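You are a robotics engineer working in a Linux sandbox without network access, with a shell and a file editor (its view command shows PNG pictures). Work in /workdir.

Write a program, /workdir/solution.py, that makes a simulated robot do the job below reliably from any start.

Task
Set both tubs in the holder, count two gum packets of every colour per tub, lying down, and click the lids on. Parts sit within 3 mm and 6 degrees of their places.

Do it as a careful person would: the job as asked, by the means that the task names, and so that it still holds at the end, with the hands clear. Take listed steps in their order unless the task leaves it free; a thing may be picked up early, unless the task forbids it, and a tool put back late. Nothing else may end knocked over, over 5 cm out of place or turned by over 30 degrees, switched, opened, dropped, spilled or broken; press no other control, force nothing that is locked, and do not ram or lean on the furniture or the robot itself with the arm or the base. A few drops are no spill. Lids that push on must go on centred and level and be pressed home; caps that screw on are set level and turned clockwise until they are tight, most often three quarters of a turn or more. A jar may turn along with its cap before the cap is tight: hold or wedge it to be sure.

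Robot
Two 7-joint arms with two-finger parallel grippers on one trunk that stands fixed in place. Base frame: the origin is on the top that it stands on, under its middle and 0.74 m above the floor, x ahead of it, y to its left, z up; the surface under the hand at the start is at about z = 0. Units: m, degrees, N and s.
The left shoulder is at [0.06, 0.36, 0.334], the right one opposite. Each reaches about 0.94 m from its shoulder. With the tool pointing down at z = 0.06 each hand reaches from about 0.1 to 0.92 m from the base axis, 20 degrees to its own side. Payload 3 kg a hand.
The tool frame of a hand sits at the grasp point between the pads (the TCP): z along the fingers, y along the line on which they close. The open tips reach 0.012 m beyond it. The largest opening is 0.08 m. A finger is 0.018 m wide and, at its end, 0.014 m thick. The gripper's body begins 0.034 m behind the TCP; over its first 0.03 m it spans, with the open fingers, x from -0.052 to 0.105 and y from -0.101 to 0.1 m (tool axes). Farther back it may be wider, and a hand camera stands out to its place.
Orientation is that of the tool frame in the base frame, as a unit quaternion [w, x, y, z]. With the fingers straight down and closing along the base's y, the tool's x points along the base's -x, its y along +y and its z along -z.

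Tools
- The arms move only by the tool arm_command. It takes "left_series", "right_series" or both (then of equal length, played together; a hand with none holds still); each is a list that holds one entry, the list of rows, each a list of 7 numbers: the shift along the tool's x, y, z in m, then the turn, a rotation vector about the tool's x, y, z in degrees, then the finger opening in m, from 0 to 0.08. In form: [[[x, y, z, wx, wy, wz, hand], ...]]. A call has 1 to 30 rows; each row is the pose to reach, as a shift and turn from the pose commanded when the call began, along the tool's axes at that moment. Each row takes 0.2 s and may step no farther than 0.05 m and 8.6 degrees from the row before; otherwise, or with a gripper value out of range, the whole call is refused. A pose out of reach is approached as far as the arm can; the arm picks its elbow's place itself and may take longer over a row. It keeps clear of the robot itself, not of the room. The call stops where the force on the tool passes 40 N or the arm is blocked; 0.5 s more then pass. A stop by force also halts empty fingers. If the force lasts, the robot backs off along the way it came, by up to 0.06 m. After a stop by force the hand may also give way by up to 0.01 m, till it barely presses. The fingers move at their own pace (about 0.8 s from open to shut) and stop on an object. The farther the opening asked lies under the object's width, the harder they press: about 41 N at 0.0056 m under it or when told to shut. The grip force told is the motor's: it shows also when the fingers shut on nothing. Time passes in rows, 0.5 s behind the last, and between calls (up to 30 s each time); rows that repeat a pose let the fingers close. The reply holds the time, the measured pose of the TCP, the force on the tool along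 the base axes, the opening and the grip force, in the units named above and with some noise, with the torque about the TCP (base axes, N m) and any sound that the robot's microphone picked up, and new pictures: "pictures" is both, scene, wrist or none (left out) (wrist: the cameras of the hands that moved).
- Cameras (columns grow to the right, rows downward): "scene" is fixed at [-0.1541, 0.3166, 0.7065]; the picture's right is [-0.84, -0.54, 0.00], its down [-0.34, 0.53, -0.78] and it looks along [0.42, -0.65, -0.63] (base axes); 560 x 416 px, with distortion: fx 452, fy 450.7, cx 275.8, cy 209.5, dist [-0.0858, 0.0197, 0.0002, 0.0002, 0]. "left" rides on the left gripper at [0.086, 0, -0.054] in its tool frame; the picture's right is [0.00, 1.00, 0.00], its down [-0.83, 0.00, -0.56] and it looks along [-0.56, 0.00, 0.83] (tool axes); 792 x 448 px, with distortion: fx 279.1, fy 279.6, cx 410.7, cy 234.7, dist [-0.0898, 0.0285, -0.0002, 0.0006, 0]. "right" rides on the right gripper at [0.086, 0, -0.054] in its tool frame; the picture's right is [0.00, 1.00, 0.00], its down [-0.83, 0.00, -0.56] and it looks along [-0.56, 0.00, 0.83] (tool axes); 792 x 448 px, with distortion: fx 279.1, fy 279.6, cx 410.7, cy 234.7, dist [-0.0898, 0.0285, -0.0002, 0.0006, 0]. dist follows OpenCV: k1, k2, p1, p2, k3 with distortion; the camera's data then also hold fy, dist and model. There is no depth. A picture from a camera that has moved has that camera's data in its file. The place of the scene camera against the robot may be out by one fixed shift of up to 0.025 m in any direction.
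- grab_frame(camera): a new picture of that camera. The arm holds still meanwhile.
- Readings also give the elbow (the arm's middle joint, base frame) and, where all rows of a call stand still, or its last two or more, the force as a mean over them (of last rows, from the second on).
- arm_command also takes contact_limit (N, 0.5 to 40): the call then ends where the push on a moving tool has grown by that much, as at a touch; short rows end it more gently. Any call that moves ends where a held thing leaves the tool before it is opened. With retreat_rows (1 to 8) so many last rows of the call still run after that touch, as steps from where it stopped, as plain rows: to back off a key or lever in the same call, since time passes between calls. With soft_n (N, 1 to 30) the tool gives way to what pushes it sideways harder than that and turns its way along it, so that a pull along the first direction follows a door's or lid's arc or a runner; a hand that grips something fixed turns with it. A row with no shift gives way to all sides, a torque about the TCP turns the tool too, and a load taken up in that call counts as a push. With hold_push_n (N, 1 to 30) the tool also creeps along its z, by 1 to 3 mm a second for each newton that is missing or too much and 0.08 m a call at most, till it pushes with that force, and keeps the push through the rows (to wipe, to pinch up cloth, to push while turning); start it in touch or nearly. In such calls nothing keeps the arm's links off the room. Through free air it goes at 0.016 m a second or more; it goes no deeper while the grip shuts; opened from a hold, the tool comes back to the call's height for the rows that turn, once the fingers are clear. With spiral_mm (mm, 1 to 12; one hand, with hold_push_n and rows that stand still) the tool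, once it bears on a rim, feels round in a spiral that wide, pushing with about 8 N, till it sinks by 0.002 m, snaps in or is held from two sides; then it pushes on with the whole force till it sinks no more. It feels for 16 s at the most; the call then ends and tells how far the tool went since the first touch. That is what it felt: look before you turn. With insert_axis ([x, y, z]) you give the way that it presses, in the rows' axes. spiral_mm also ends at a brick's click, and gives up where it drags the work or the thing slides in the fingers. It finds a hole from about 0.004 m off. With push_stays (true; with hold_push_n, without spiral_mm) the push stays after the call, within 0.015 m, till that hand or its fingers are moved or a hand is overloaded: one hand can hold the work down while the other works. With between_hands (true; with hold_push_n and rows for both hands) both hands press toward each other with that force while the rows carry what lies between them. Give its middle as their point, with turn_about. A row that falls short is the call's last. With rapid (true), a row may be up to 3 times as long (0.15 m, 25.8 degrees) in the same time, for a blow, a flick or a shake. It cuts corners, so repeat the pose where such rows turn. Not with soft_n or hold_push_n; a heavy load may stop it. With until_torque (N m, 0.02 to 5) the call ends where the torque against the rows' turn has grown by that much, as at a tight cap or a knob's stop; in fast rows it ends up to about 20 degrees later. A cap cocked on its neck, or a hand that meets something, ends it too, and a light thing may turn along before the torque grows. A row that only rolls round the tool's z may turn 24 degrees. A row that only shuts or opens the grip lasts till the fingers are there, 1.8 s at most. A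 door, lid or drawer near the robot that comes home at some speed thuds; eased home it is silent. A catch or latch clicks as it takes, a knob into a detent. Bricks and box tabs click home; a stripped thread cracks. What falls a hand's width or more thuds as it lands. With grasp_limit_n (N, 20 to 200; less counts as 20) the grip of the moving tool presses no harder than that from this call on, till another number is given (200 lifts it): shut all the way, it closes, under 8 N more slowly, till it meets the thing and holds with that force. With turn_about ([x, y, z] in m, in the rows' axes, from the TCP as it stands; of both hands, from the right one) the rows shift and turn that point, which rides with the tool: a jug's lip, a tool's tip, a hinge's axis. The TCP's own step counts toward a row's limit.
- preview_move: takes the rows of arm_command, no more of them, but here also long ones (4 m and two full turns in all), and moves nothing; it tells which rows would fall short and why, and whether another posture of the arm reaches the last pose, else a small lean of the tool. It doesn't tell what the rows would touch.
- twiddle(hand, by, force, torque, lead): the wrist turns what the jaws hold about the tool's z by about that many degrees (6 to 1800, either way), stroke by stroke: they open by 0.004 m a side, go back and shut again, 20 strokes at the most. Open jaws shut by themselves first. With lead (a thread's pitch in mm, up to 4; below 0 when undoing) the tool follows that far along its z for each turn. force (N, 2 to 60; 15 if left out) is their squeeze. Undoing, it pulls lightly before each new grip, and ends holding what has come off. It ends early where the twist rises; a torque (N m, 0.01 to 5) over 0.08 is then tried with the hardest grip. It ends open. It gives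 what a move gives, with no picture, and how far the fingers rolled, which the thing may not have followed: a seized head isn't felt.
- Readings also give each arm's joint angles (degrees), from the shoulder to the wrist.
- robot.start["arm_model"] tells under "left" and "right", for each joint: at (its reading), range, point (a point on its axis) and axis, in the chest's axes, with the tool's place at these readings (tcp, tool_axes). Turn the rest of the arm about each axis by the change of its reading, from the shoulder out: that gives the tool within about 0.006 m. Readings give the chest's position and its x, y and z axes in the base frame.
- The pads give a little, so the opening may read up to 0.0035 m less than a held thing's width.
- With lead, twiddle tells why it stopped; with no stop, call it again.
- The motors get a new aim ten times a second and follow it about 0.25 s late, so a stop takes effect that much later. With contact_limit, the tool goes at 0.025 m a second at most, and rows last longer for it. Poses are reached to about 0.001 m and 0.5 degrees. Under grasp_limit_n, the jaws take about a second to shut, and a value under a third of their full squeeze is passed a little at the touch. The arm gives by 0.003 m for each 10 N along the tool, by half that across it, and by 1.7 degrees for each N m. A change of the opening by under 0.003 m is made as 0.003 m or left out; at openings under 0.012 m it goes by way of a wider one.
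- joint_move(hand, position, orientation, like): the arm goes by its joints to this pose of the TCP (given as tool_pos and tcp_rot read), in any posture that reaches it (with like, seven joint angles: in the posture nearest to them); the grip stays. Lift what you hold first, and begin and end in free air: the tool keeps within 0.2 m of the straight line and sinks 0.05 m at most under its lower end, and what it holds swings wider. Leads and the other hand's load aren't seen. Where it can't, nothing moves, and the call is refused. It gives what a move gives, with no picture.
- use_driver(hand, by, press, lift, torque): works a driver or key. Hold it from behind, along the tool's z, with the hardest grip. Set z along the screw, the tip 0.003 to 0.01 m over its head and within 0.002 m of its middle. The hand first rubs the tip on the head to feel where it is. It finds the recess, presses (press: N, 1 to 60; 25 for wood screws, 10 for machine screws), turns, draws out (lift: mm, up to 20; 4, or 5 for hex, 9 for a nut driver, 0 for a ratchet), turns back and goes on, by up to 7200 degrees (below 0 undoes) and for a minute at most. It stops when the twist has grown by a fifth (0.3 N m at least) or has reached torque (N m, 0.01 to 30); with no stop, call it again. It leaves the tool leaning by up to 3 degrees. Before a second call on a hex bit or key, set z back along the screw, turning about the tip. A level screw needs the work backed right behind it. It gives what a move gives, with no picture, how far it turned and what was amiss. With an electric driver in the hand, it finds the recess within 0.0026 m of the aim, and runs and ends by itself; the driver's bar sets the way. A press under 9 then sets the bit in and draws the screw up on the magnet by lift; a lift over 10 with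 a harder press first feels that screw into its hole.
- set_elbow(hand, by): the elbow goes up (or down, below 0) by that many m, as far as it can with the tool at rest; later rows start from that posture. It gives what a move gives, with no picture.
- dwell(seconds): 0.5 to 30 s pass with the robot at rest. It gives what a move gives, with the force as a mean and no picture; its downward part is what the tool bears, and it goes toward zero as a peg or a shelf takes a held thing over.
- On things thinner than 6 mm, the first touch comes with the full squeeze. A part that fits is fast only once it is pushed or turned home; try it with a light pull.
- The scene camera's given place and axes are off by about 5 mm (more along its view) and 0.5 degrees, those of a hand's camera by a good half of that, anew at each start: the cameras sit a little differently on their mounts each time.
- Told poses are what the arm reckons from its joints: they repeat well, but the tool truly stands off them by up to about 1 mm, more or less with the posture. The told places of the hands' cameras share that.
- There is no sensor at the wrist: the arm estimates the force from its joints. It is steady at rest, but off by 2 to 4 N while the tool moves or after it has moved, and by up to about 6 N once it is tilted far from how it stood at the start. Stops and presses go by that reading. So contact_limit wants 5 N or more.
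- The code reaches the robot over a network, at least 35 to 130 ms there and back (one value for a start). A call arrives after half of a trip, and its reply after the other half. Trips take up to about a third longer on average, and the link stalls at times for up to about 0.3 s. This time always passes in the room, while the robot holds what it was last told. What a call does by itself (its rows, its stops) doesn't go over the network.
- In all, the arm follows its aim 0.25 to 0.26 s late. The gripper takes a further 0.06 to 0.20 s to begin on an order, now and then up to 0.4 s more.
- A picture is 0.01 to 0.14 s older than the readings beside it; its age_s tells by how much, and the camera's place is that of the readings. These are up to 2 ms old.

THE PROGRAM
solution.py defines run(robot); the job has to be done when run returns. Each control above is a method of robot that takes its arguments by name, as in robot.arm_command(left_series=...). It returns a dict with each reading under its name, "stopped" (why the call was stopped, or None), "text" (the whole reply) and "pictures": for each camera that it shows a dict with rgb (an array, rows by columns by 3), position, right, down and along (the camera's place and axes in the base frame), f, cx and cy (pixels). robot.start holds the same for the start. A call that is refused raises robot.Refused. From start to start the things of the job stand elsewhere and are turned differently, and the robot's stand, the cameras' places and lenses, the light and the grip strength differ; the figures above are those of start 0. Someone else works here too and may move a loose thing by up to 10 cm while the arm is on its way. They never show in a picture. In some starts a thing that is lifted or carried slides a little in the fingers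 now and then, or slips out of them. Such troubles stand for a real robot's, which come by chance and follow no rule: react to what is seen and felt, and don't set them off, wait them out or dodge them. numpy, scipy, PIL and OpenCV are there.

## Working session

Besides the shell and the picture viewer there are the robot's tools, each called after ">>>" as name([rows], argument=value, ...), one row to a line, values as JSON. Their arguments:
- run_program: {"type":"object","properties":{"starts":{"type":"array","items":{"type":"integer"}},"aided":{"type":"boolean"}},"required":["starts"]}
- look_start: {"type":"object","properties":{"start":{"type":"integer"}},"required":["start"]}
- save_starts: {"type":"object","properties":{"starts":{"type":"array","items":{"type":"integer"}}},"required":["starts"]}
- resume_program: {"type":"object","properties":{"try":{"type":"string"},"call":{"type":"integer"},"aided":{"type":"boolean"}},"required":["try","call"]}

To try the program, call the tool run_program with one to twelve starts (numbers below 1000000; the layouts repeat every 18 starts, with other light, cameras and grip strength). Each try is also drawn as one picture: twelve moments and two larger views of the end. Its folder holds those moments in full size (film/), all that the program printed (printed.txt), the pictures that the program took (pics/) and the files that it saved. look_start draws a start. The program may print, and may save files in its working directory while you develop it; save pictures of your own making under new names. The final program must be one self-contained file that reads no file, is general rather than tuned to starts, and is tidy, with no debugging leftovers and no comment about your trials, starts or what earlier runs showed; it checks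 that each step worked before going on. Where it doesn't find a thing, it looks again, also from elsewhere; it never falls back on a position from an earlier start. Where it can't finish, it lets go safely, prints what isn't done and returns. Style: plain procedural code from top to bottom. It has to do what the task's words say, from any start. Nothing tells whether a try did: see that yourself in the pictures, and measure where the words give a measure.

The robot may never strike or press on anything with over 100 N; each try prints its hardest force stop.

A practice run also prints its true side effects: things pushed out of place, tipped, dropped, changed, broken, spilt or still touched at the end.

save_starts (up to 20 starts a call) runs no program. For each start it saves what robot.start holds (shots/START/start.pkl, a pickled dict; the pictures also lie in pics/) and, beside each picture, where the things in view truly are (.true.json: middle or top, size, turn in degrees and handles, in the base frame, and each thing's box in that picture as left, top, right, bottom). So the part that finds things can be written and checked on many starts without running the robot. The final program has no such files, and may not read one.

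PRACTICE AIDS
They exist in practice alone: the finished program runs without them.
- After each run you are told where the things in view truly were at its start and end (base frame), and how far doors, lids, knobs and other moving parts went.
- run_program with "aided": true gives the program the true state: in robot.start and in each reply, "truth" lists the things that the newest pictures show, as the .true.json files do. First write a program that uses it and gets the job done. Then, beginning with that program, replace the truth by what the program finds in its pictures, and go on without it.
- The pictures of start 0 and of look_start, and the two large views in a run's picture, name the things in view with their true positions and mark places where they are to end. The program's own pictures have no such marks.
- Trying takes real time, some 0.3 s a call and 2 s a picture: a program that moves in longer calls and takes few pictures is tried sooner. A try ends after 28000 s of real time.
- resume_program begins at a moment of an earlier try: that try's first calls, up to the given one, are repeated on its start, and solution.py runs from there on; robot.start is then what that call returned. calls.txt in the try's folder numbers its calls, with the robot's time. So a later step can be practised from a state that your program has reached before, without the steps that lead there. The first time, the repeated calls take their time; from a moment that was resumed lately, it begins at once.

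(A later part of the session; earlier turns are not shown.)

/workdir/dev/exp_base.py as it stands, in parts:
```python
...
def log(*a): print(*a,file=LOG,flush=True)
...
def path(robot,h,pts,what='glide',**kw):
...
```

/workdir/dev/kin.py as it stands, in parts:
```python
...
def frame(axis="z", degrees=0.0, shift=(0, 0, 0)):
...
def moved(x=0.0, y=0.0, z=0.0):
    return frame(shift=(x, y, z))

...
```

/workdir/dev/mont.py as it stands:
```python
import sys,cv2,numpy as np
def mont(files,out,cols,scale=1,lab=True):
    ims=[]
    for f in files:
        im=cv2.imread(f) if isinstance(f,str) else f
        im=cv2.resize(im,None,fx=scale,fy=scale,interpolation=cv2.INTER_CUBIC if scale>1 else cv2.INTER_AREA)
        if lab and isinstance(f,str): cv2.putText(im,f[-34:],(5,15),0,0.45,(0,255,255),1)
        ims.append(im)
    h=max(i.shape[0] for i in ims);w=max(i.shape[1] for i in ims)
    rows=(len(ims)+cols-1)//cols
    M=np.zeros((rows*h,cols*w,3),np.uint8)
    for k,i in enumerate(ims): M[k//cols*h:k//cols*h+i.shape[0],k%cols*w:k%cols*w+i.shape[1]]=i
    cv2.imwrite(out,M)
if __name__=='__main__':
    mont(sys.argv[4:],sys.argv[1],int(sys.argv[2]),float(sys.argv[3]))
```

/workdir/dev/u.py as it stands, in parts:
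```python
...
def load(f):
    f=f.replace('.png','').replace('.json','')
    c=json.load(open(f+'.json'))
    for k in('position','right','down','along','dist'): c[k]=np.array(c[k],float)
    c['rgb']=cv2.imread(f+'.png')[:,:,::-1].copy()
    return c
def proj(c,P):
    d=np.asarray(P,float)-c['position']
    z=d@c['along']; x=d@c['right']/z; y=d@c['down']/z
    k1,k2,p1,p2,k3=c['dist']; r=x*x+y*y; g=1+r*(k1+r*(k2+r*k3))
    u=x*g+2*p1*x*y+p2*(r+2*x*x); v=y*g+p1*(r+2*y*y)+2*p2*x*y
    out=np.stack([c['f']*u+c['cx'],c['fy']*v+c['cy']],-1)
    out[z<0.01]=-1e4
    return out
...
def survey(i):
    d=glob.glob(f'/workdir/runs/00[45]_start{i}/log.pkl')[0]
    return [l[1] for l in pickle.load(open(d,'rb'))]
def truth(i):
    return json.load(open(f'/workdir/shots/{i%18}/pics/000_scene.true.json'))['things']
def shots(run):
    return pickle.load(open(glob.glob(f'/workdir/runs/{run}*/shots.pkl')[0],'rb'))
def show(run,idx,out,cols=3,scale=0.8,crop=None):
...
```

View /workdir/v/a.png

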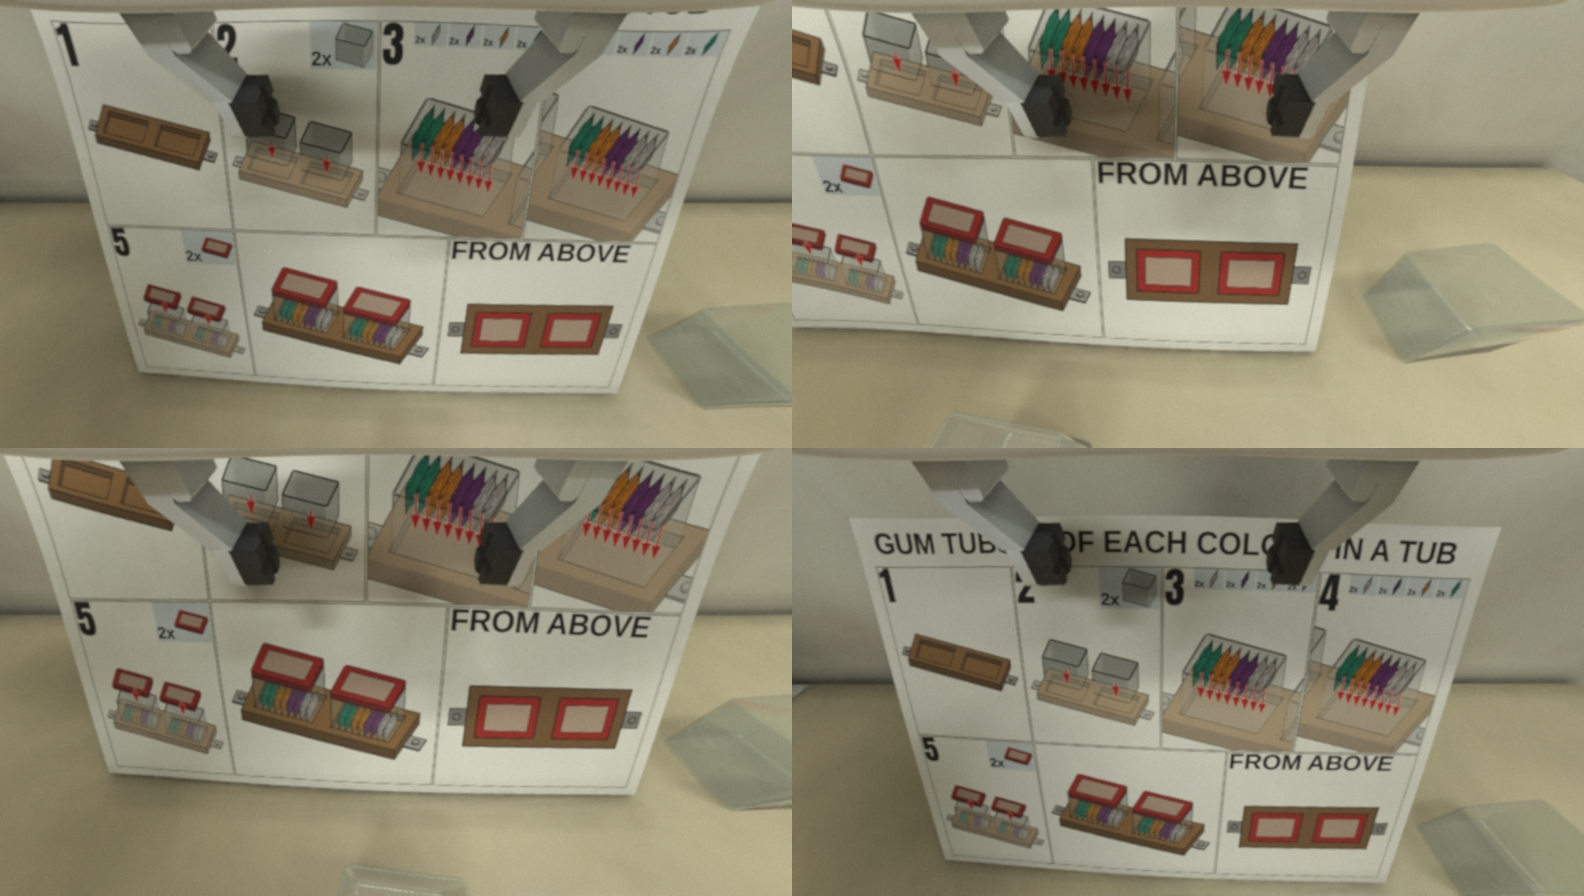

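```bash
cd /workdir; for s in 5 23 41; do echo == $s; awk '/^    \[/{n++; if(n<=16 )print; next} /^lower/{print substr($0,1,80)}' runs/009_start$s/log.txt | sed 's/, 0, 90)/)/g; s/lower right//' | cut -c1-150 | head -21; done
```

```text
== 5
 52.2 [0.2701, 0.0288, 0.0475] F [-0.1, -0.6, -1.1] op 0.0074 20.6  {
    [(2, -1, 41, 90, 0), (8, -1, 23)]
    [(2, -1, 41, 90, 0), (8, -1, 23)]
 66.3 [0.2706, 0.0286, 0.0475] F [0.8, -0.1, -1.5] op 0.0074 20.0  {}
    [(2, -1, 41, 90, 0), (7, 1, 23), (14, -2, 23)]
    [(2, -1, 41, 90, 0), (7, 1, 23), (14, -2, 23)]
 79.7 [0.2711, 0.0289, 0.0472] F [0.3, -0.2, -1.1] op 0.0074 20.0  {}
    [(2, -1, 41, 90, 0), (7, 1, 23), (14, 1, 23), (22, -2, 23)]
    [(2, -1, 41, 90, 0), (7, 1, 23), (14, 1, 23), (22, -2, 23)]
 94.6 [0.2713, 0.0147, 0.0472] F [-1.0, 0.2, -1.3] op 0.0074 20.9  {}
    [(-7, 1, 24, 0, 92), (-1, -1, 42, 90, 2), (12, 1, 24, 0, 92), (20, 1, 24, 0, 92), (29, -1, 25, 0, 92)]
    [(-7, 1, 23), (0, -1, 41, 90, 0), (12, 1, 23), (20, 1, 23, -1, 90), (29, -2, 23)]
 108.3 [0.2703, 0.0145, 0.048] F [-0.6, 0.2, -1.2] op 0.0074 19.8  {}
    [(-15, -1, 23, 0, 92), (-1, -1, 42, 90, 2), (12, 1, 24, 0, 92), (20, 1, 24, -1, 92), (29, -2, 24, 0, 92)]
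    [(-15, -1, 23), (0, -1, 41, 90, 0), (12, 1, 23), (20, 1, 23), (29, -2, 23, 1, 90)]
 121.7 [0.2707, 0.0142, 0.0472] F [0.4, 0.9, -1.8] op 0.0074 19.6  {}
    [(-24, -1, 23, 0, 92), (-8, 1, 24, 0, 92), (-1, -1, 42, 90, 2), (12, 1, 24, 0, 92), (20, 1, 25, 0, 92), (29, -2, 25, 1, 92)]
    [(-24, -1, 23), (-8, 1, 23), (0, -1, 41, 90, 0), (12, 1, 23), (20, 1, 23), (29, -2, 23)]
 137.2 [0.2704, 0.0279, 0.0474] F [0.5, 0.3, -0.4] op 0.0074 20.1  {}
    [(-30, -1, 23), (-13, -1, 23), (2, -2, 41, 90, 0), (11, -1, 16, 0, 180), (26, 1, 23), (34, -2, 23)]
    [(-30, -1, 23), (-13, -1, 23), (2, -2, 41, 90, 0), (11, -1, 16, 0, 180), (26, 1, 23), (34, -2, 23)]
== 23
 69.7 [0.2707, 0.0287, 0.0475] F [-0.2, -1.2, 0.0] op 0.0069 27.2  {}
    [(2, 1, 42, 90, 1), (8, 1, 23, 0, 89)]
    [(2, 1, 41, 90, 0), (8, 1, 23)]
 83.7 [0.2704, 0.0286, 0.0472] F [-0.3, -1.6, 0.2] op 0.0069 25.6  {}
    [(2, 1, 42, 90, 1), (7, 1, 23, 0, 89), (14, 1, 23, 0, 89)]
    [(2, 1, 41, 90, 0), (7, 1, 23), (14, 1, 23)]
 97.4 [0.2703, 0.0285, 0.0474] F [0.2, -0.5, -0.5] op 0.0069 25.4  {}
    [(2, 1, 42, 90, 1), (8, 1, 23, 0, 89), (16, 1, 23, 0, 89), (24, 1, 23, 0, 89)]
    [(2, 1, 41, 90, 0), (8, -1, 23), (16, 1, 23), (24, 1, 23)]
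 112.8 [0.2709, 0.0146, 0.0471] F [-0.1, 0.8, 0.8] op 0.0069 23.6  {}
    [(-7, -1, 23, 0, 92), (-1, 1, 42, 90, 2), (12, -1, 24, 0, 92), (20, 1, 24, -1, 92), (28, 1, 24, 0, 92)]
    [(-7, -1, 23), (0, 1, 41, 90, 0), (12, -1, 23, -1, 90), (20, 1, 23, -1, 90), (28, 1, 23, -1, 90)]
 126.7 [0.2706, 0.015, 0.0473] F [-0.2, -0.1, -0.2] op 0.0069 25.7  {
    [(-26, 1, 16, 0, 179), (0, 1, 42, 90, 1), (8, -2, 17, 0, 179), (22, 1, 24, 0, 91), (30, 1, 24, 0, 91)]
    [(-26, 1, 16, 0, 180), (0, 1, 41, 90, 0), (8, -2, 16, 0, 180), (22, 1, 23, 1, 90), (32, 1, 23)]
 140.5 [0.2712, 0.0166, 0.0483] F [-0.3, 5.6, 0.4] op 0.0069 25.8  {}
    [(-26, 1, 16, 0, 180), (-3, 1, 30, 0, 91), (0, 1, 41, 90, 0), (8, -2, 16, 0, 180), (22, 1, 23, 1, 90), (32, 1, 23)]
    [(-26, 1, 16, 0, 180), (-3, 1, 30, 0, 91), (0, 1, 41, 90, 0), (8, -2, 16, 0, 180), (22, 1, 23, 1, 90), (32, 1, 23)]
 155.7 [0.2704, 0.0153, 0.048] F [0.7, 0.8, 1.2] op 0.0 25.4 stopped 
    [(-26, 1, 16, 0, 180), (0, 1, 41, 90, 0), (8, -2, 16, 0, 180), (10, 3, 24, 0, 0), (24, 1, 23), (32, 1, 23)]
    [(-26, 1, 16, 0, 180), (0, 1, 41, 90, 0), (8, -2, 16, 0, 180), (8, 2, 24, 0, 0), (24, 1, 23), (32, 1, 23)]
== 41
 54.5 [0.2703, 0.0286, 0.0477] F [-2.1, -0.1, 0.2] op 0.0072 28.9  {}
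    [(2, 1, 41, 90, 0), (11, -1, 23, 1, 90)]
    [(2, 1, 41, 90, 0), (11, -1, 23, 1, 90)]
 68.6 [0.2701, 0.0281, 0.0472] F [-1.1, -0.3, 0.0] op 0.0072 27.5  {}
    [(2, 1, 41, 90, 0), (8, -1, 23), (16, -1, 23)]
    [(2, 1, 41, 90, 0), (8, -1, 23), (16, -1, 23)]
 82.2 [0.2706, 0.0288, 0.0475] F [-1.9, -0.6, 0.1] op 0.0072 25.3  {}
    [(2, 1, 41, 90, 1), (7, 1, 23, 0, 89), (16, -1, 23, 0, 89), (24, -1, 23, 0, 89)]
    [(2, 1, 41, 90, 0), (7, 1, 23), (16, -1, 23), (24, -1, 23)]
 97.0 [0.2707, 0.0142, 0.0473] F [-0.9, 0.2, -0.9] op 0.0072 26.3  {}
    [(-7, 1, 23, 0, 92), (-1, 1, 42, 90, 2), (12, 2, 24, 0, 92), (20, 1, 24, 0, 92), (28, 1, 24, 0, 92)]
    [(-6, -1, 23), (1, -1, 41, 90, 0), (13, 1, 23, -1, 90), (22, -1, 23, -1, 90), (30, 1, 23, -1, 90)]
 111.1 [0.2702, 0.0149, 0.0477] F [-0.7, 2.4, -0.1] op 0.0073 22.8  {
    [(-15, -1, 23, 0, 91), (0, -1, 42, 90, 1), (12, 1, 23, 0, 91), (21, -1, 24, 0, 91), (30, 1, 24, -1, 91)]
    [(-16, -2, 23, 1, 90), (0, -1, 41, 90, 0), (12, 1, 23), (20, -2, 23), (30, 1, 23, -1, 90)]
 125.0 [0.2703, 0.0151, 0.0473] F [-1.7, 1.3, 0.0] op 0.0072 26.4  {}
    [(-24, -1, 23, 0, 91), (-6, -1, 23, 0, 91), (-1, -1, 42, 90, 1), (13, 1, 24, 1, 91), (21, -2, 24, 1, 91), (30, -1, 24, -1, 91)]
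    [(-24, -1, 23), (-6, -1, 23), (0, -1, 41, 90, 0), (13, 1, 23), (21, -2, 23), (30, -1, 23, -1, 90)]
 142.3 [0.2708, 0.0285, 0.0474] F [-0.3, -2.2, 1.7] op 0.0073 21.2  {
    [(-28, -1, 23), (-12, -1, 23), (2, -1, 41, 90, 0), (16, 1, 23), (24, -2, 23), (32, -1, 23)]
    [(-28, -1, 23), (-12, -1, 23), (2, -1, 41, 90, 0), (16, 1, 23), (24, -2, 23), (32, -1, 23)]
```

```bash
cd /workdir; python - <<'EOF'
import sys; sys.path.insert(0,'dev')
from u import *
S=shots('009_start41'); print([(k,s[0]) for k,s in enumerate(S)])
show('009_start41',[0,4,8,12,14,15],'v/a.png',3,2.0,crop=(280,120,540,448))
EOF
```

```text
[(0, 'over'), (1, 'in'), (2, 'over'), (3, 'in'), (4, 'over'), (5, 'in'), (6, 'over'), (7, 'in'), (8, 'over'), (9, 'in'), (10, 'over'), (11, 'in'), (12, 'over'), (13, 'in'), (14, 'over'), (15, 'in'), (16, 'lid hover'), (17, 'lid closed'), (18, 'lid held'), (19, 'lid over'), (20, 'lid touch'), (21, 'lid pressed'), (22, 'lid pulled'), (23, 'lid on'), (24, 'lid hover'), (25, 'lid closed'), (26, 'lid held'), (27, 'lid over'), (28, 'lid touch'), (29, 'lid loose'), (30, 'lid pressed'), (31, 'lid on'), (32, 'side')]
```

View /workdir/v/a.png

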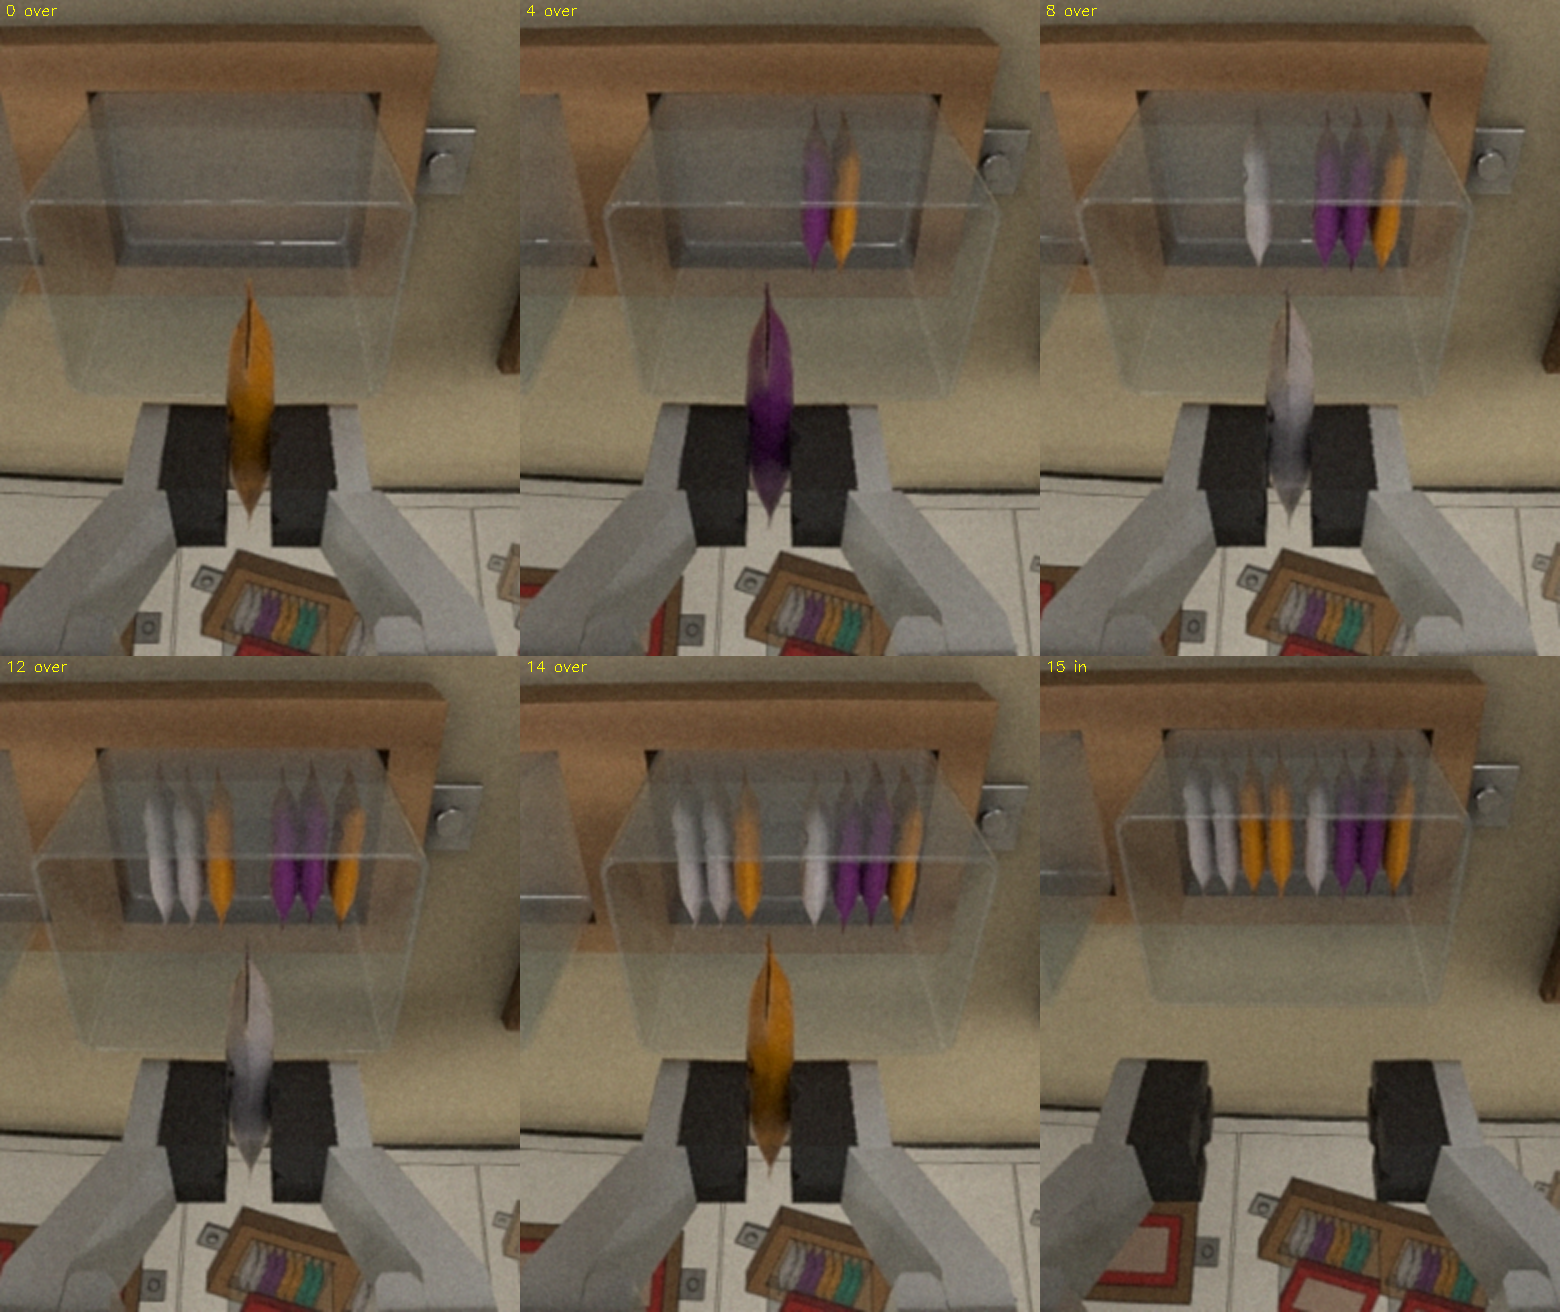

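```bash
cd /workdir; cat > dev/t_col.py <<'EOF'
import sys; sys.path.insert(0,'dev')
from u import *
ims=[]
for i in map(int,sys.argv[1:]):
    V=survey(i)
    for k in (1,3):
        c=dict(V[k]); rgb=cv2.GaussianBlur(c['rgb'].astype(np.float32),(0,0),1.0)
        L=np.log(rgb+4)
        P=np.stack(np.meshgrid(np.linspace(.15,.45,30),c['position'][1]+np.linspace(-.3,.3,60),[0.]),-1).reshape(-1,3)
        uv=proj(c,P).round().astype(int); ref=np.median(L[uv[:,1],uv[:,0]],0); print(i,k,np.exp(ref).round(),c['position'].round(2))
        L=L-ref
        a=L[...,0]-L[...,1]; b=L[...,1]-L[...,2]
        f=np.stack([128-b*500,128+L.mean(-1)*150,128+a*900],-1).clip(0,255).astype(np.uint8)
        ims.append(f)
mont(ims,'v/a.png',2)
EOF
python dev/t_col.py 0 3 7 14
```

```text
0 1 [164. 154. 134.] [ 0.3  -0.12  0.52]
0 3 [151. 130. 108.] [0.3  0.14 0.52]
3 1 [160. 154. 135.] [ 0.3  -0.12  0.52]
3 3 [153. 143. 120.] [0.3  0.14 0.52]
7 1 [141. 124.  97.] [ 0.3  -0.12  0.52]
7 3 [140. 122.  94.] [0.3  0.14 0.52]
14 1 [144. 115.  88.] [ 0.3  -0.12  0.52]
14 3 [118. 106.  86.] [0.3  0.14 0.52]
```

View /workdir/v/a.png

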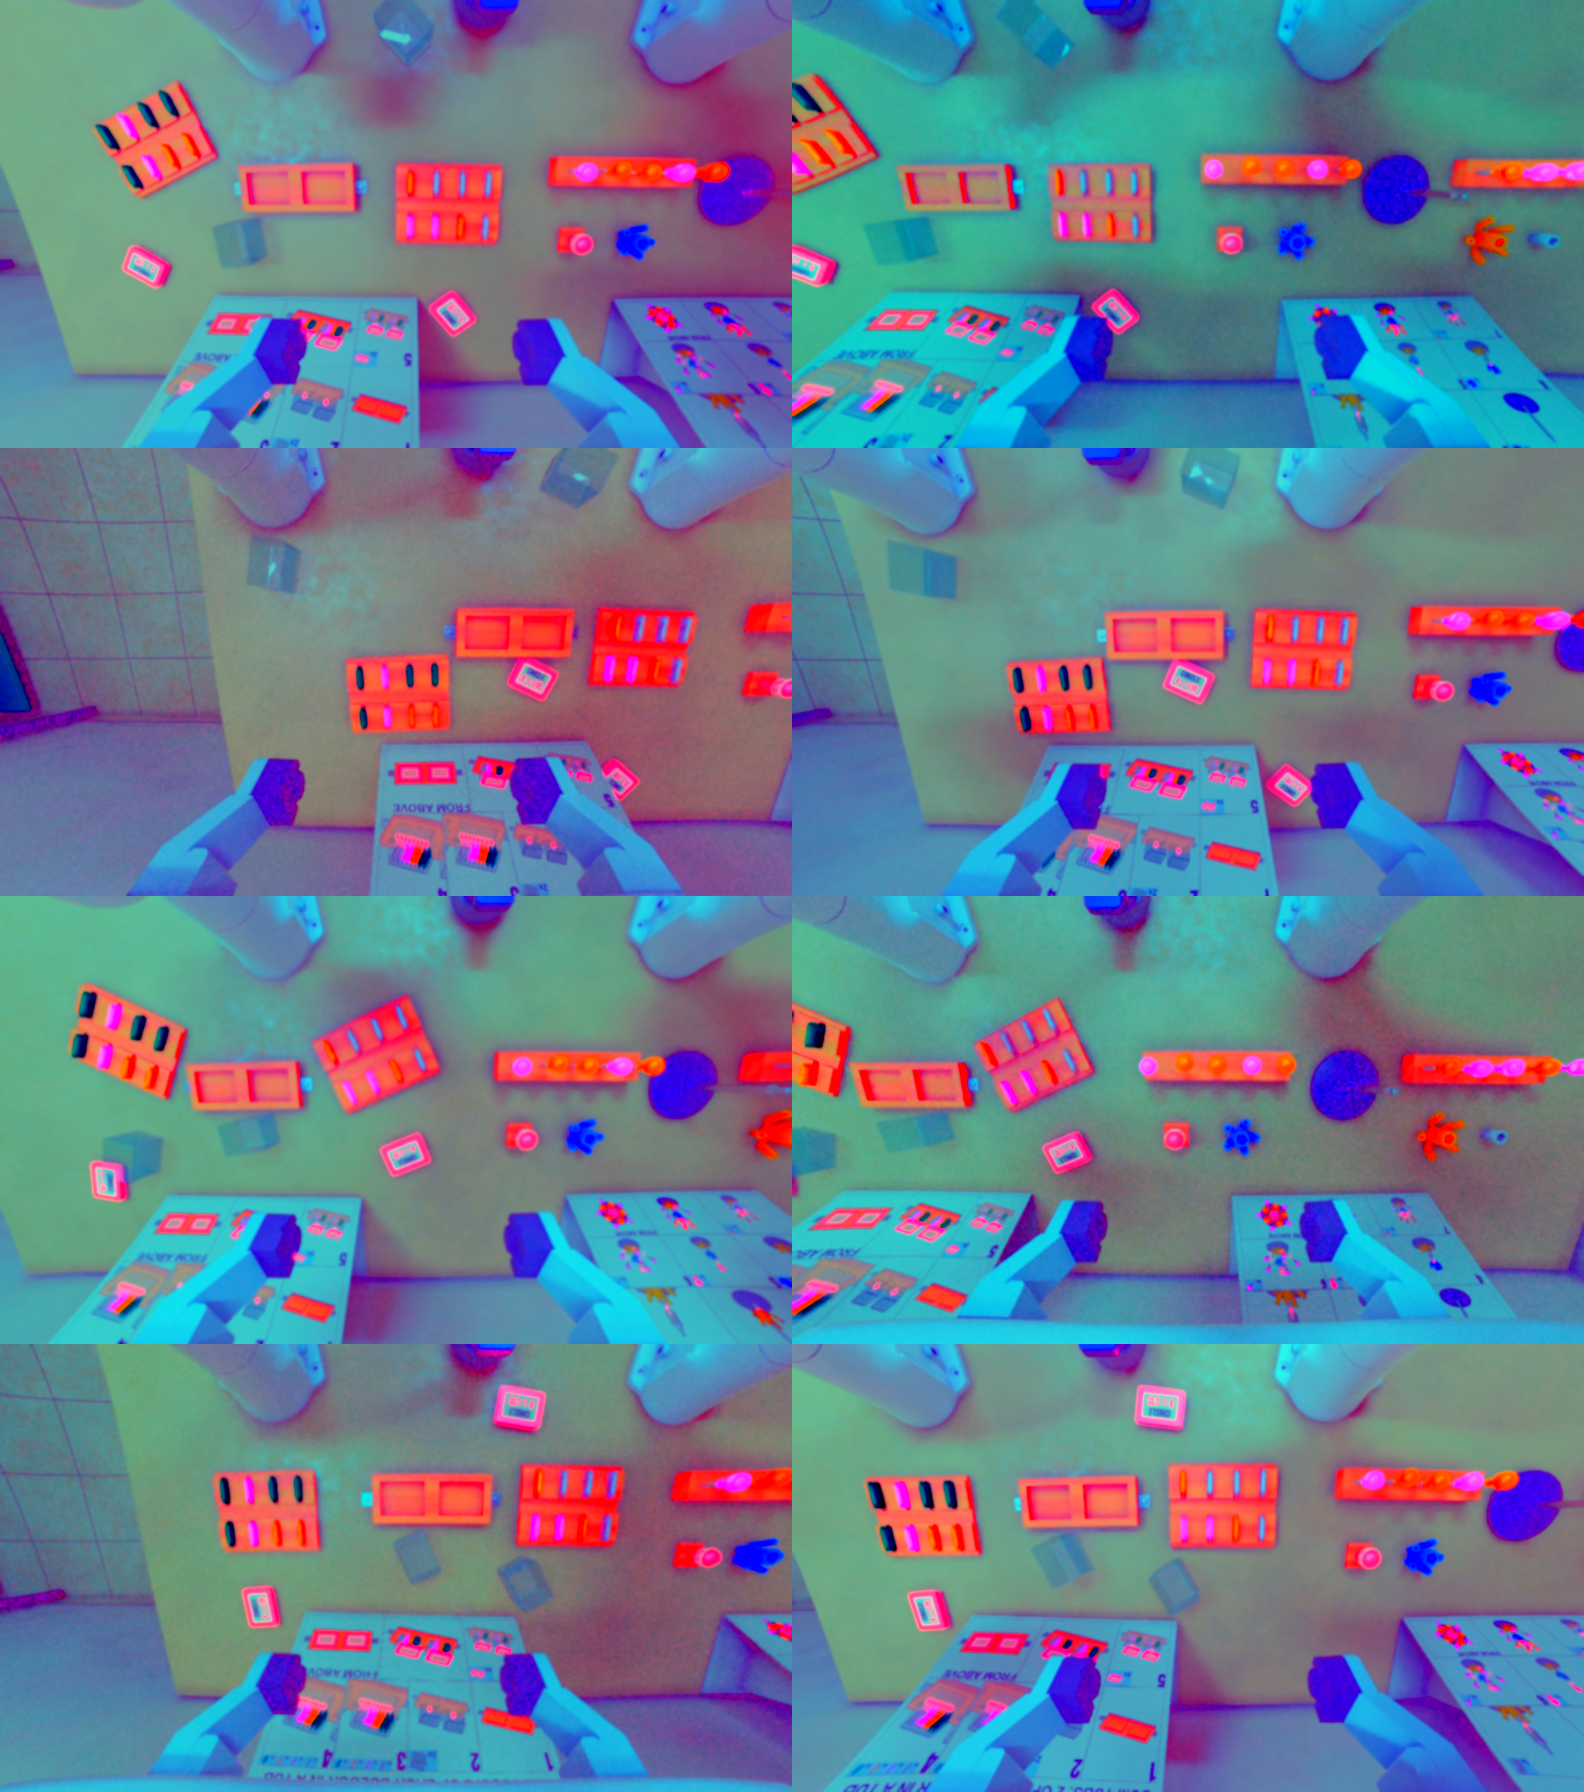

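```bash
cd /workdir; cat > dev/t_col2.py <<'EOF'
import sys; sys.path.insert(0,'dev')
from u import *
from collections import defaultdict
D=defaultdict(list)
for i in range(18):
    V=survey(i); T=truth(i)
    for k,c in enumerate(V):
        rgb=cv2.GaussianBlur(c['rgb'].astype(np.float32),(0,0),0.7)
        L=np.log(rgb+4)
        P=np.stack(np.meshgrid(np.linspace(.15,.42,30),np.linspace(-.45,.6,60),[0.]),-1).reshape(-1,3)
        uv=proj(c,P).round().astype(int); uv=uv[(uv[:,0]>0)&(uv[:,0]<792)&(uv[:,1]>0)&(uv[:,1]<448)]; ref=np.median(L[uv[:,1],uv[:,0]],0)
        L=L-ref
        F=np.stack([L[...,0]-L[...,1],L[...,1]-L[...,2],L.mean(-1)],-1)
        for t in T:
            p=np.array(t['centre'])
            if abs(p[1]-c['position'][1])>0.3: continue
            u,v=proj(c,p[None])[0].round().astype(int)
            if not(6<u<785 and 6<v<440): continue
            if 'tub' in t['name']: D['tub'].append(np.median(F[v-5:v+6,u-5:u+6].reshape(-1,3),0))
            else:
                y=np.radians(t['yaw']); u2,v2=proj(c,(p+[-np.sin(y)*.023,np.cos(y)*.023,-.005])[None])[0].round().astype(int)
                w=F[v2,u2]; D['wood'].append(w)
                patch=F[v-3:v+4,u-3:u+4].reshape(-1,3); f=patch[np.argsort(np.linalg.norm((patch-w)[:,:2],axis=1))[-6]]
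                n='green' if f[0]<-0.3 else 'orange' if f[1]>0.4 else 'purple' if f[0]>0.15 and f[1]<-0.35 else 'white' if abs(f[0])<0.2 else 'other'
                D[n].append(f)
np.set_printoptions(precision=2,suppress=True)
for n,v in D.items(): print(n,len(v),'a',np.percentile(v,[1,10,50,90,99],axis=0)[:,0],'b',np.percentile(v,[1,10,50,90,99],axis=0)[:,1],'l',np.percentile(v,[1,10,50,90,99],axis=0)[:,2])
EOF
python dev/t_col2.py; python - <<'EOF'
import sys; sys.path.insert(0,'/workdir/dev')
from u import *
S=shots('006'); print({k:(v if k!='rgb' else v.shape) for k,v in S[0][2].items()})
show('006',[0,1,3,4,7,10],'/workdir/v/a.png',3,1.4,crop=(220,0,600,448))
EOF
```

```text
tub 82 a [-0.11 -0.1  -0.06 -0.05 -0.04] b [-0.13 -0.09 -0.06 -0.05 -0.03] l [-0.14 -0.06  0.07  0.18  0.25]
wood 542 a [0.01 0.07 0.12 0.17 0.2 ] b [-0.    0.03  0.08  0.14  0.17] l [-0.57 -0.37 -0.14  0.07  0.2 ]
orange 152 a [0.24 0.27 0.33 0.4  0.47] b [0.59 0.78 1.1  1.56 1.91] l [-1.41 -1.06 -0.57 -0.17 -0.  ]
purple 164 a [0.36 0.51 0.59 0.71 0.81] b [-1.01 -0.95 -0.86 -0.78 -0.62] l [-1.09 -0.83 -0.44 -0.24 -0.08]
white 77 a [-0.12 -0.09 -0.07 -0.04 -0.03] b [-0.24 -0.23 -0.21 -0.19 -0.17] l [-0.33  0.12  0.29  0.51  0.56]
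green 149 a [-1.26 -1.2  -1.04 -0.89 -0.76] b [-0.05 -0.03 -0.    0.03  0.07] l [-0.89 -0.64 -0.35 -0.18 -0.05]
{'position': array([ 0.4816, -0.3563,  0.2051]), 'right': array([-9.948e-01, -1.018e-01, -7.000e-04]), 'down': array([-0.0845,  0.8226,  0.5623]), 'along': array([-0.0568,  0.5595, -0.8269]), 'f': 279.1, 'cx': 410.7, 'cy': 234.7, 'fy': 279.6, 'dist': array([-0.0898,  0.0285, -0.0002,  0.0006,  0.    ]), 'model': 'radial', 'age_s': 0.027, 'rgb': (448, 792, 3)}
```

View /workdir/v/a.png

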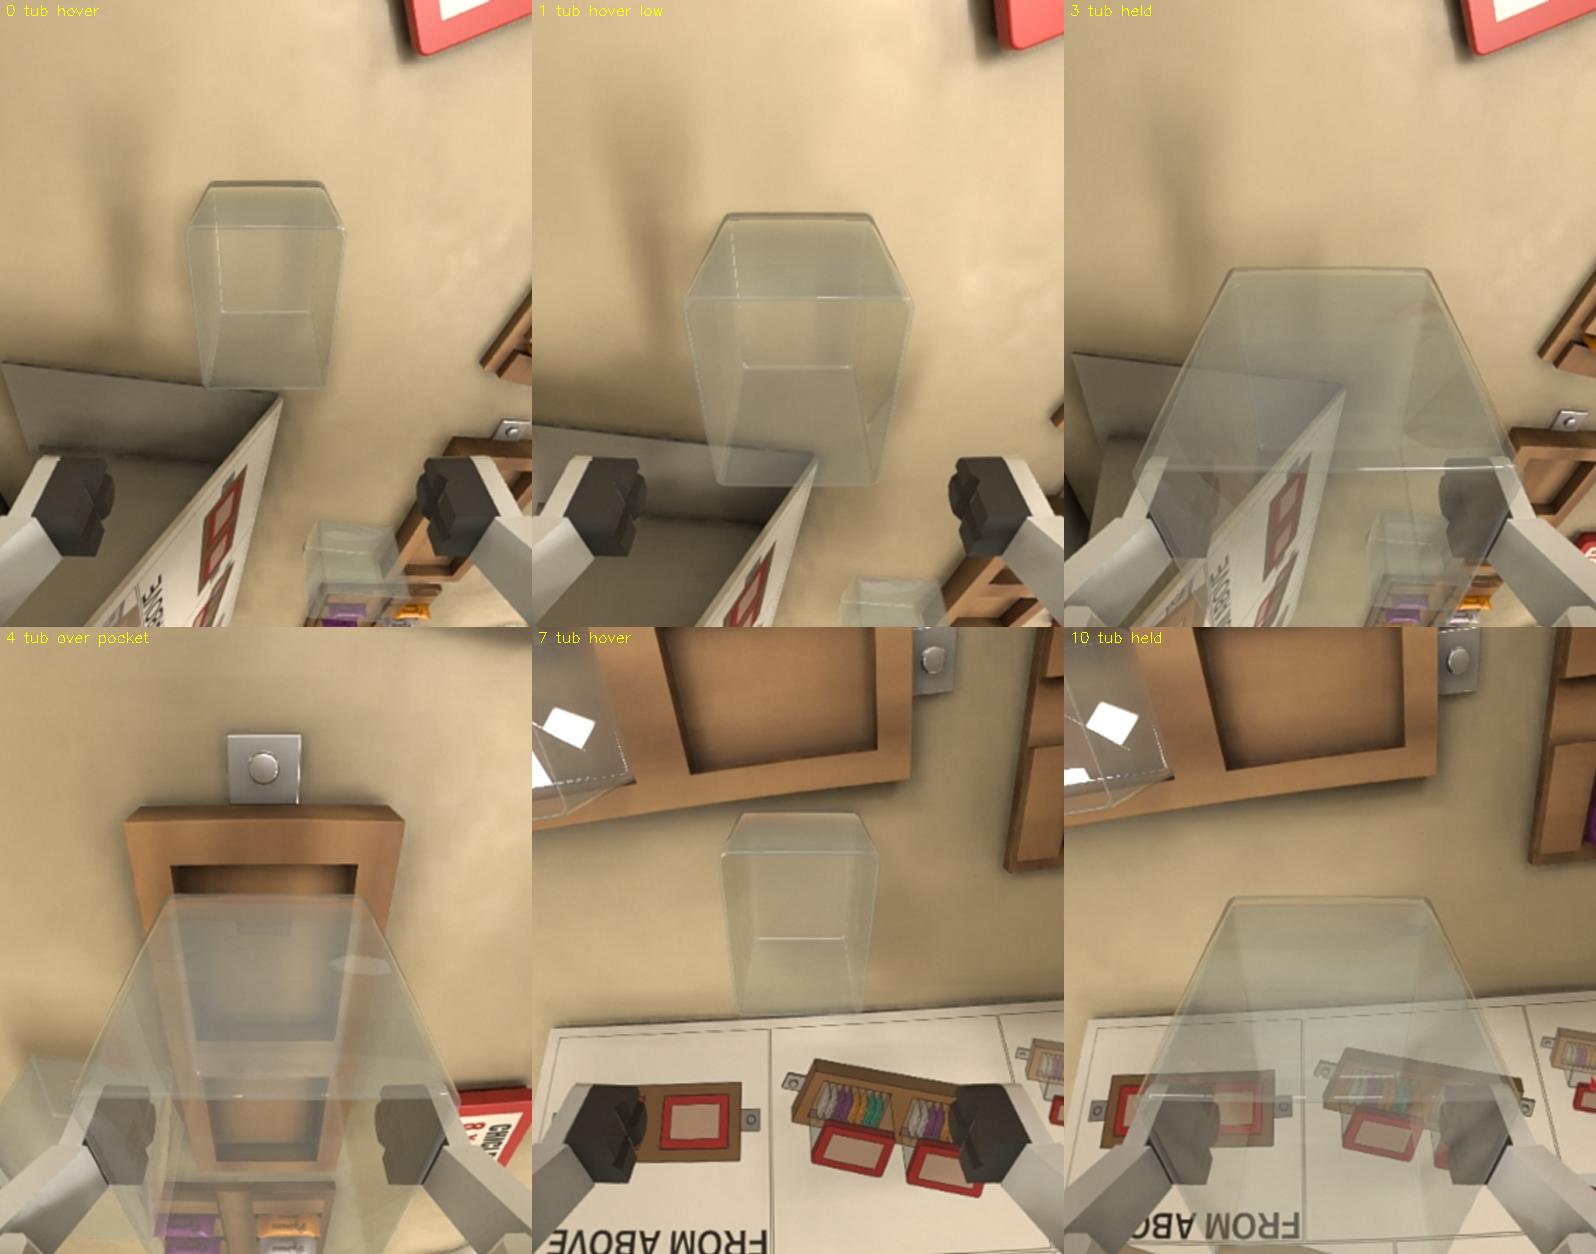

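```bash
cd /workdir; cat > dev/see0.py <<'EOF'
import cv2
from scipy.optimize import least_squares

MOUNT = {"left": np.eye(4), "right": np.eye(4)}

def apply(pose, points):
    return np.asarray(points) @ pose[:3, :3].T + pose[:3, 3]

def nudge(change):
    pose = moved(*np.asarray(change[:3]) / 1000)
    pose[:3, :3] = Rotation.from_rotvec(change[3:], degrees=True).as_matrix()
    return pose

def prism(length, width, low, high, corner=0.0):
    turn = np.radians(np.arange(0, 91, 22.5))
    arc = np.c_[length / 2 - corner + corner * np.cos(turn), width / 2 - corner + corner * np.sin(turn)]
    ring = np.unique(np.concatenate([arc * (sx, sy) for sx in (1, -1) for sy in (1, -1)]).round(5), axis=0)
    return np.concatenate([np.c_[ring, np.full(len(ring), z)] for z in {low, high}])

def make_view(hand, picture):
    eye = moved(*picture["position"])
    eye[:3, :3] = Rotation.from_matrix(np.array([picture[k] for k in ("right", "down", "along")]).T).as_matrix()
    light = np.log(cv2.GaussianBlur(picture["rgb"].astype(np.float32), (0, 0), 0.8) + 4)
    tone = np.dstack([light[..., 0] - light[..., 1], light[..., 1] - light[..., 2], light.mean(2)])
    return {"hand": hand, "eye": eye, "tone": tone, "focus": np.array([picture["f"], picture["fy"]]),
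            "middle": np.array([picture["cx"], picture["cy"]]), "dist": picture["dist"]}

def bearings(view, points):
    local = apply(np.linalg.inv(view["eye"] @ MOUNT[view["hand"]]), points)
    return local[..., :2] / np.maximum(local[..., 2:], 1e-3)

def pixels(view, points):
    x, y = np.moveaxis(bearings(view, points).clip(-9, 9), -1, 0)
    k1, k2, p1, p2, k3 = view["dist"]
    r = x * x + y * y
    gain = 1 + r * (k1 + r * (k2 + r * k3))
    bent = np.stack([x * gain + 2 * p1 * x * y + p2 * (r + 2 * x * x), y * gain + p1 * (r + 2 * y * y) + 2 * p2 * x * y], -1)
    return bent * view["focus"] + view["middle"]

def tones(view, at):
    at = at.astype(np.float32)
    return cv2.remap(view["tone"], at[..., 0], at[..., 1], cv2.INTER_LINEAR, borderValue=(np.nan,) * 3)

def match_outline(view, pose, shape, cue, reach):
    flat = bearings(view, apply(pose, shape))
    hull = cv2.convexHull(flat.astype(np.float32), returnPoints=False)[:, 0]
    points, along = [], []
    for i, j in zip(hull, np.roll(hull, -1)):
        count = int(min(np.linalg.norm(flat[j] - flat[i]) * view["focus"][0] / 3, 60))
        points += [shape[i] + (shape[j] - shape[i]) * k / (count + 1) for k in range(1, count + 1)]
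        along += [(shape[j] - shape[i]) * 1e-3] * count
    points, along = np.reshape(points, (-1, 3)), np.reshape(along, (-1, 3))
    at = pixels(view, apply(pose, points))
    ahead = pixels(view, apply(pose, points + along)) - at
    ahead /= np.linalg.norm(ahead, axis=1, keepdims=True) + 1e-12
    inward = np.c_[-ahead[:, 1], ahead[:, 0]]
    steps = np.arange(-reach - 1.5, reach + 1.6, 0.5)
    profile = sum(tones(view, (at + side * ahead)[:, None] + steps[:, None] * inward[:, None]) for side in (-1.5, 0, 1.5)) @ cue / 3
    rise = profile[:, 4:] - profile[:, :-4]
    seen = np.isfinite(rise).all(1)
    points, at, inward, rise = points[seen], at[seen], inward[seen], rise[seen]
    steps = steps[2:-2]
    peak = np.argmax((rise * (1 - 0.3 * (steps / reach) ** 2))[:, 1:-1], 1) + 1
    before, top, after = (rise[np.arange(len(peak)), peak + k] for k in (-1, 0, 1))
    offset = steps[peak] + 0.25 * ((after - before) / np.maximum(2 * top - before - after, 1e-6)).clip(-1, 1)
    return {"view": view, "points": points, "inward": inward, "target": at + offset[:, None] * inward, "weight": top.clip(0, 1)}

def outline_errors(matches, pose):
    return np.concatenate([((pixels(m["view"], apply(pose, m["points"])) - m["target"]) * m["inward"]).sum(1) * m["weight"] for m in matches])
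EOF
cat > dev/t_dims.py <<'EOF'
import sys; sys.path.insert(0,'dev')
from u import *
exec(open('dev/kin.py').read()); exec(open('dev/see0.py').read())
np.set_printoptions(precision=2,suppress=True,linewidth=150)
def draw(v,rgb,m):
    im=cv2.resize(rgb[:,:,::-1].copy(),None,fx=2,fy=2,interpolation=cv2.INTER_CUBIC)
    for t,w in zip(m['target'],m['weight']): cv2.circle(im,tuple(np.round(t*2+.5).astype(int).tolist()),1,(0,int(255*w),255-int(255*w)),-1)
    return im
pics=[load(f) for f in sorted(glob.glob('runs/003_start5/pics/0[0-9][1-9]_right.png')+glob.glob('runs/003_start5/pics/020_right.png'))]
pics+=[survey(5)[k] for k in (1,2)]
views=[make_view('right',p) for p in pics]
for p in pics: print(p['position'],p['along'])
WOOD=np.array([1,1,0])/0.1
things=[[0.2705,-0.0305,90,0.214,0.088,0.021],[0.292,0.225,91,0.185,0.15,0.014],[0.235,-0.29,80,0.185,0.15,0.014]]
x=np.r_[np.zeros(6),np.ravel(things)*np.tile([1000,1000,1,1000,1000,1000],3)]
def get(x,k):
    t=x[6+6*k:12+6*k]; return frame('z',t[2],(t[0]/1000,t[1]/1000,0)),t[3:]/1000
unit=prism(1,1,0,1)
for reach in (10,6,3,2,2):
    MOUNT['right']=nudge(x[:6]); M=[]
    for k in range(3):
        T,s=get(x,k); ms=[match_outline(v,T,unit*s,WOOD,reach) for v in views]
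        for m in ms: m['unit']=m['points']/s
        M.append(ms)
    def f(x):
        MOUNT['right']=nudge(x[:6]); out=[x[:3]/3,x[3:6]/.3]
        for k in range(3):
            T,s=get(x,k)
            for m in M[k]: m['points']=m['unit']*s
            out.append(outline_errors(M[k],T))
        return np.concatenate(out)
    r=least_squares(f,x,loss='cauchy',f_scale=0.5); x=r.x; print(reach,x[:6],'|',x[6:12],x[12:18],x[18:],np.median(abs(r.fun)))
ims=[]
for j in (1,3,5,7):
    m={k:np.concatenate([M[i][j][k] for i in range(3)]) for k in ('target','weight')}
    ims.append(draw(views[j],pics[j]['rgb'],m))
mont(ims,'v/a.png',2,0.6)
EOF
python dev/t_dims.py
```

```text
[ 0.32 -0.3   0.47] [ 0.01 -0.   -1.  ]
[ 0.32 -0.05  0.47] [-0.    0.01 -1.  ]
[ 0.19 -0.03  0.21] [ 0.33  0.   -0.95]
[ 0.26 -0.09  0.21] [-0.    0.32 -0.95]
[ 0.33 -0.03  0.21] [-0.33  0.   -0.94]
[ 0.26 -0.14  0.19] [-0.    0.56 -0.83]
[ 0.36 -0.09  0.19] [-0.    0.56 -0.83]
[ 0.2  -0.07  0.19] [-0.28  0.49 -0.83]
[ 0.15 -0.09  0.14] [-0.01  0.7  -0.72]
[0.29 0.09 0.19] [-0.    0.56 -0.83]
[ 0.3  -0.12  0.52] [ 0.21 -0.   -0.98]
[ 0.3  -0.4   0.52] [ 0.21 -0.   -0.98]
10 [ 0.91 -3.53  6.88 -0.24 -0.02  0.05] | [269.99 -28.45  89.91 212.26  86.4   18.42] [291.86 227.47  90.82 189.13 147.04   6.91] [ 234.04 -289.05   80.13  190.63  148.37    5.95] 0.2846412575498922
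6 [ 0.89 -3.61  6.94 -0.26 -0.02  0.03] | [269.97 -28.43  89.93 212.25  86.35  18.45] [291.87 227.78  90.83 189.78 147.28   6.66] [ 234.09 -289.19   80.15  191.07  148.34    5.96] 0.2777534605624501
3 [ 0.88 -3.59  6.93 -0.26 -0.01  0.04] | [269.97 -28.43  89.93 212.25  86.35  18.46] [291.85 227.52  90.83 189.24 147.21   6.74] [ 234.07 -289.2    80.15  191.07  148.34    5.96] 0.25344601654578786
2 [ 0.86 -3.62  6.94 -0.26 -0.01  0.03] | [269.97 -28.42  89.94 212.25  86.35  18.45] [291.87 227.55  90.84 189.3  147.33   6.63] [ 234.09 -289.2    80.15  191.11  148.33    5.95] 0.24550745722704248
2 [ 0.86 -3.62  6.94 -0.26 -0.01  0.03] | [269.97 -28.42  89.94 212.25  86.35  18.45] [291.87 227.57  90.84 189.35 147.33   6.63] [ 234.1  -289.2    80.15  191.1   148.33    5.95] 0.24893785580359104
```

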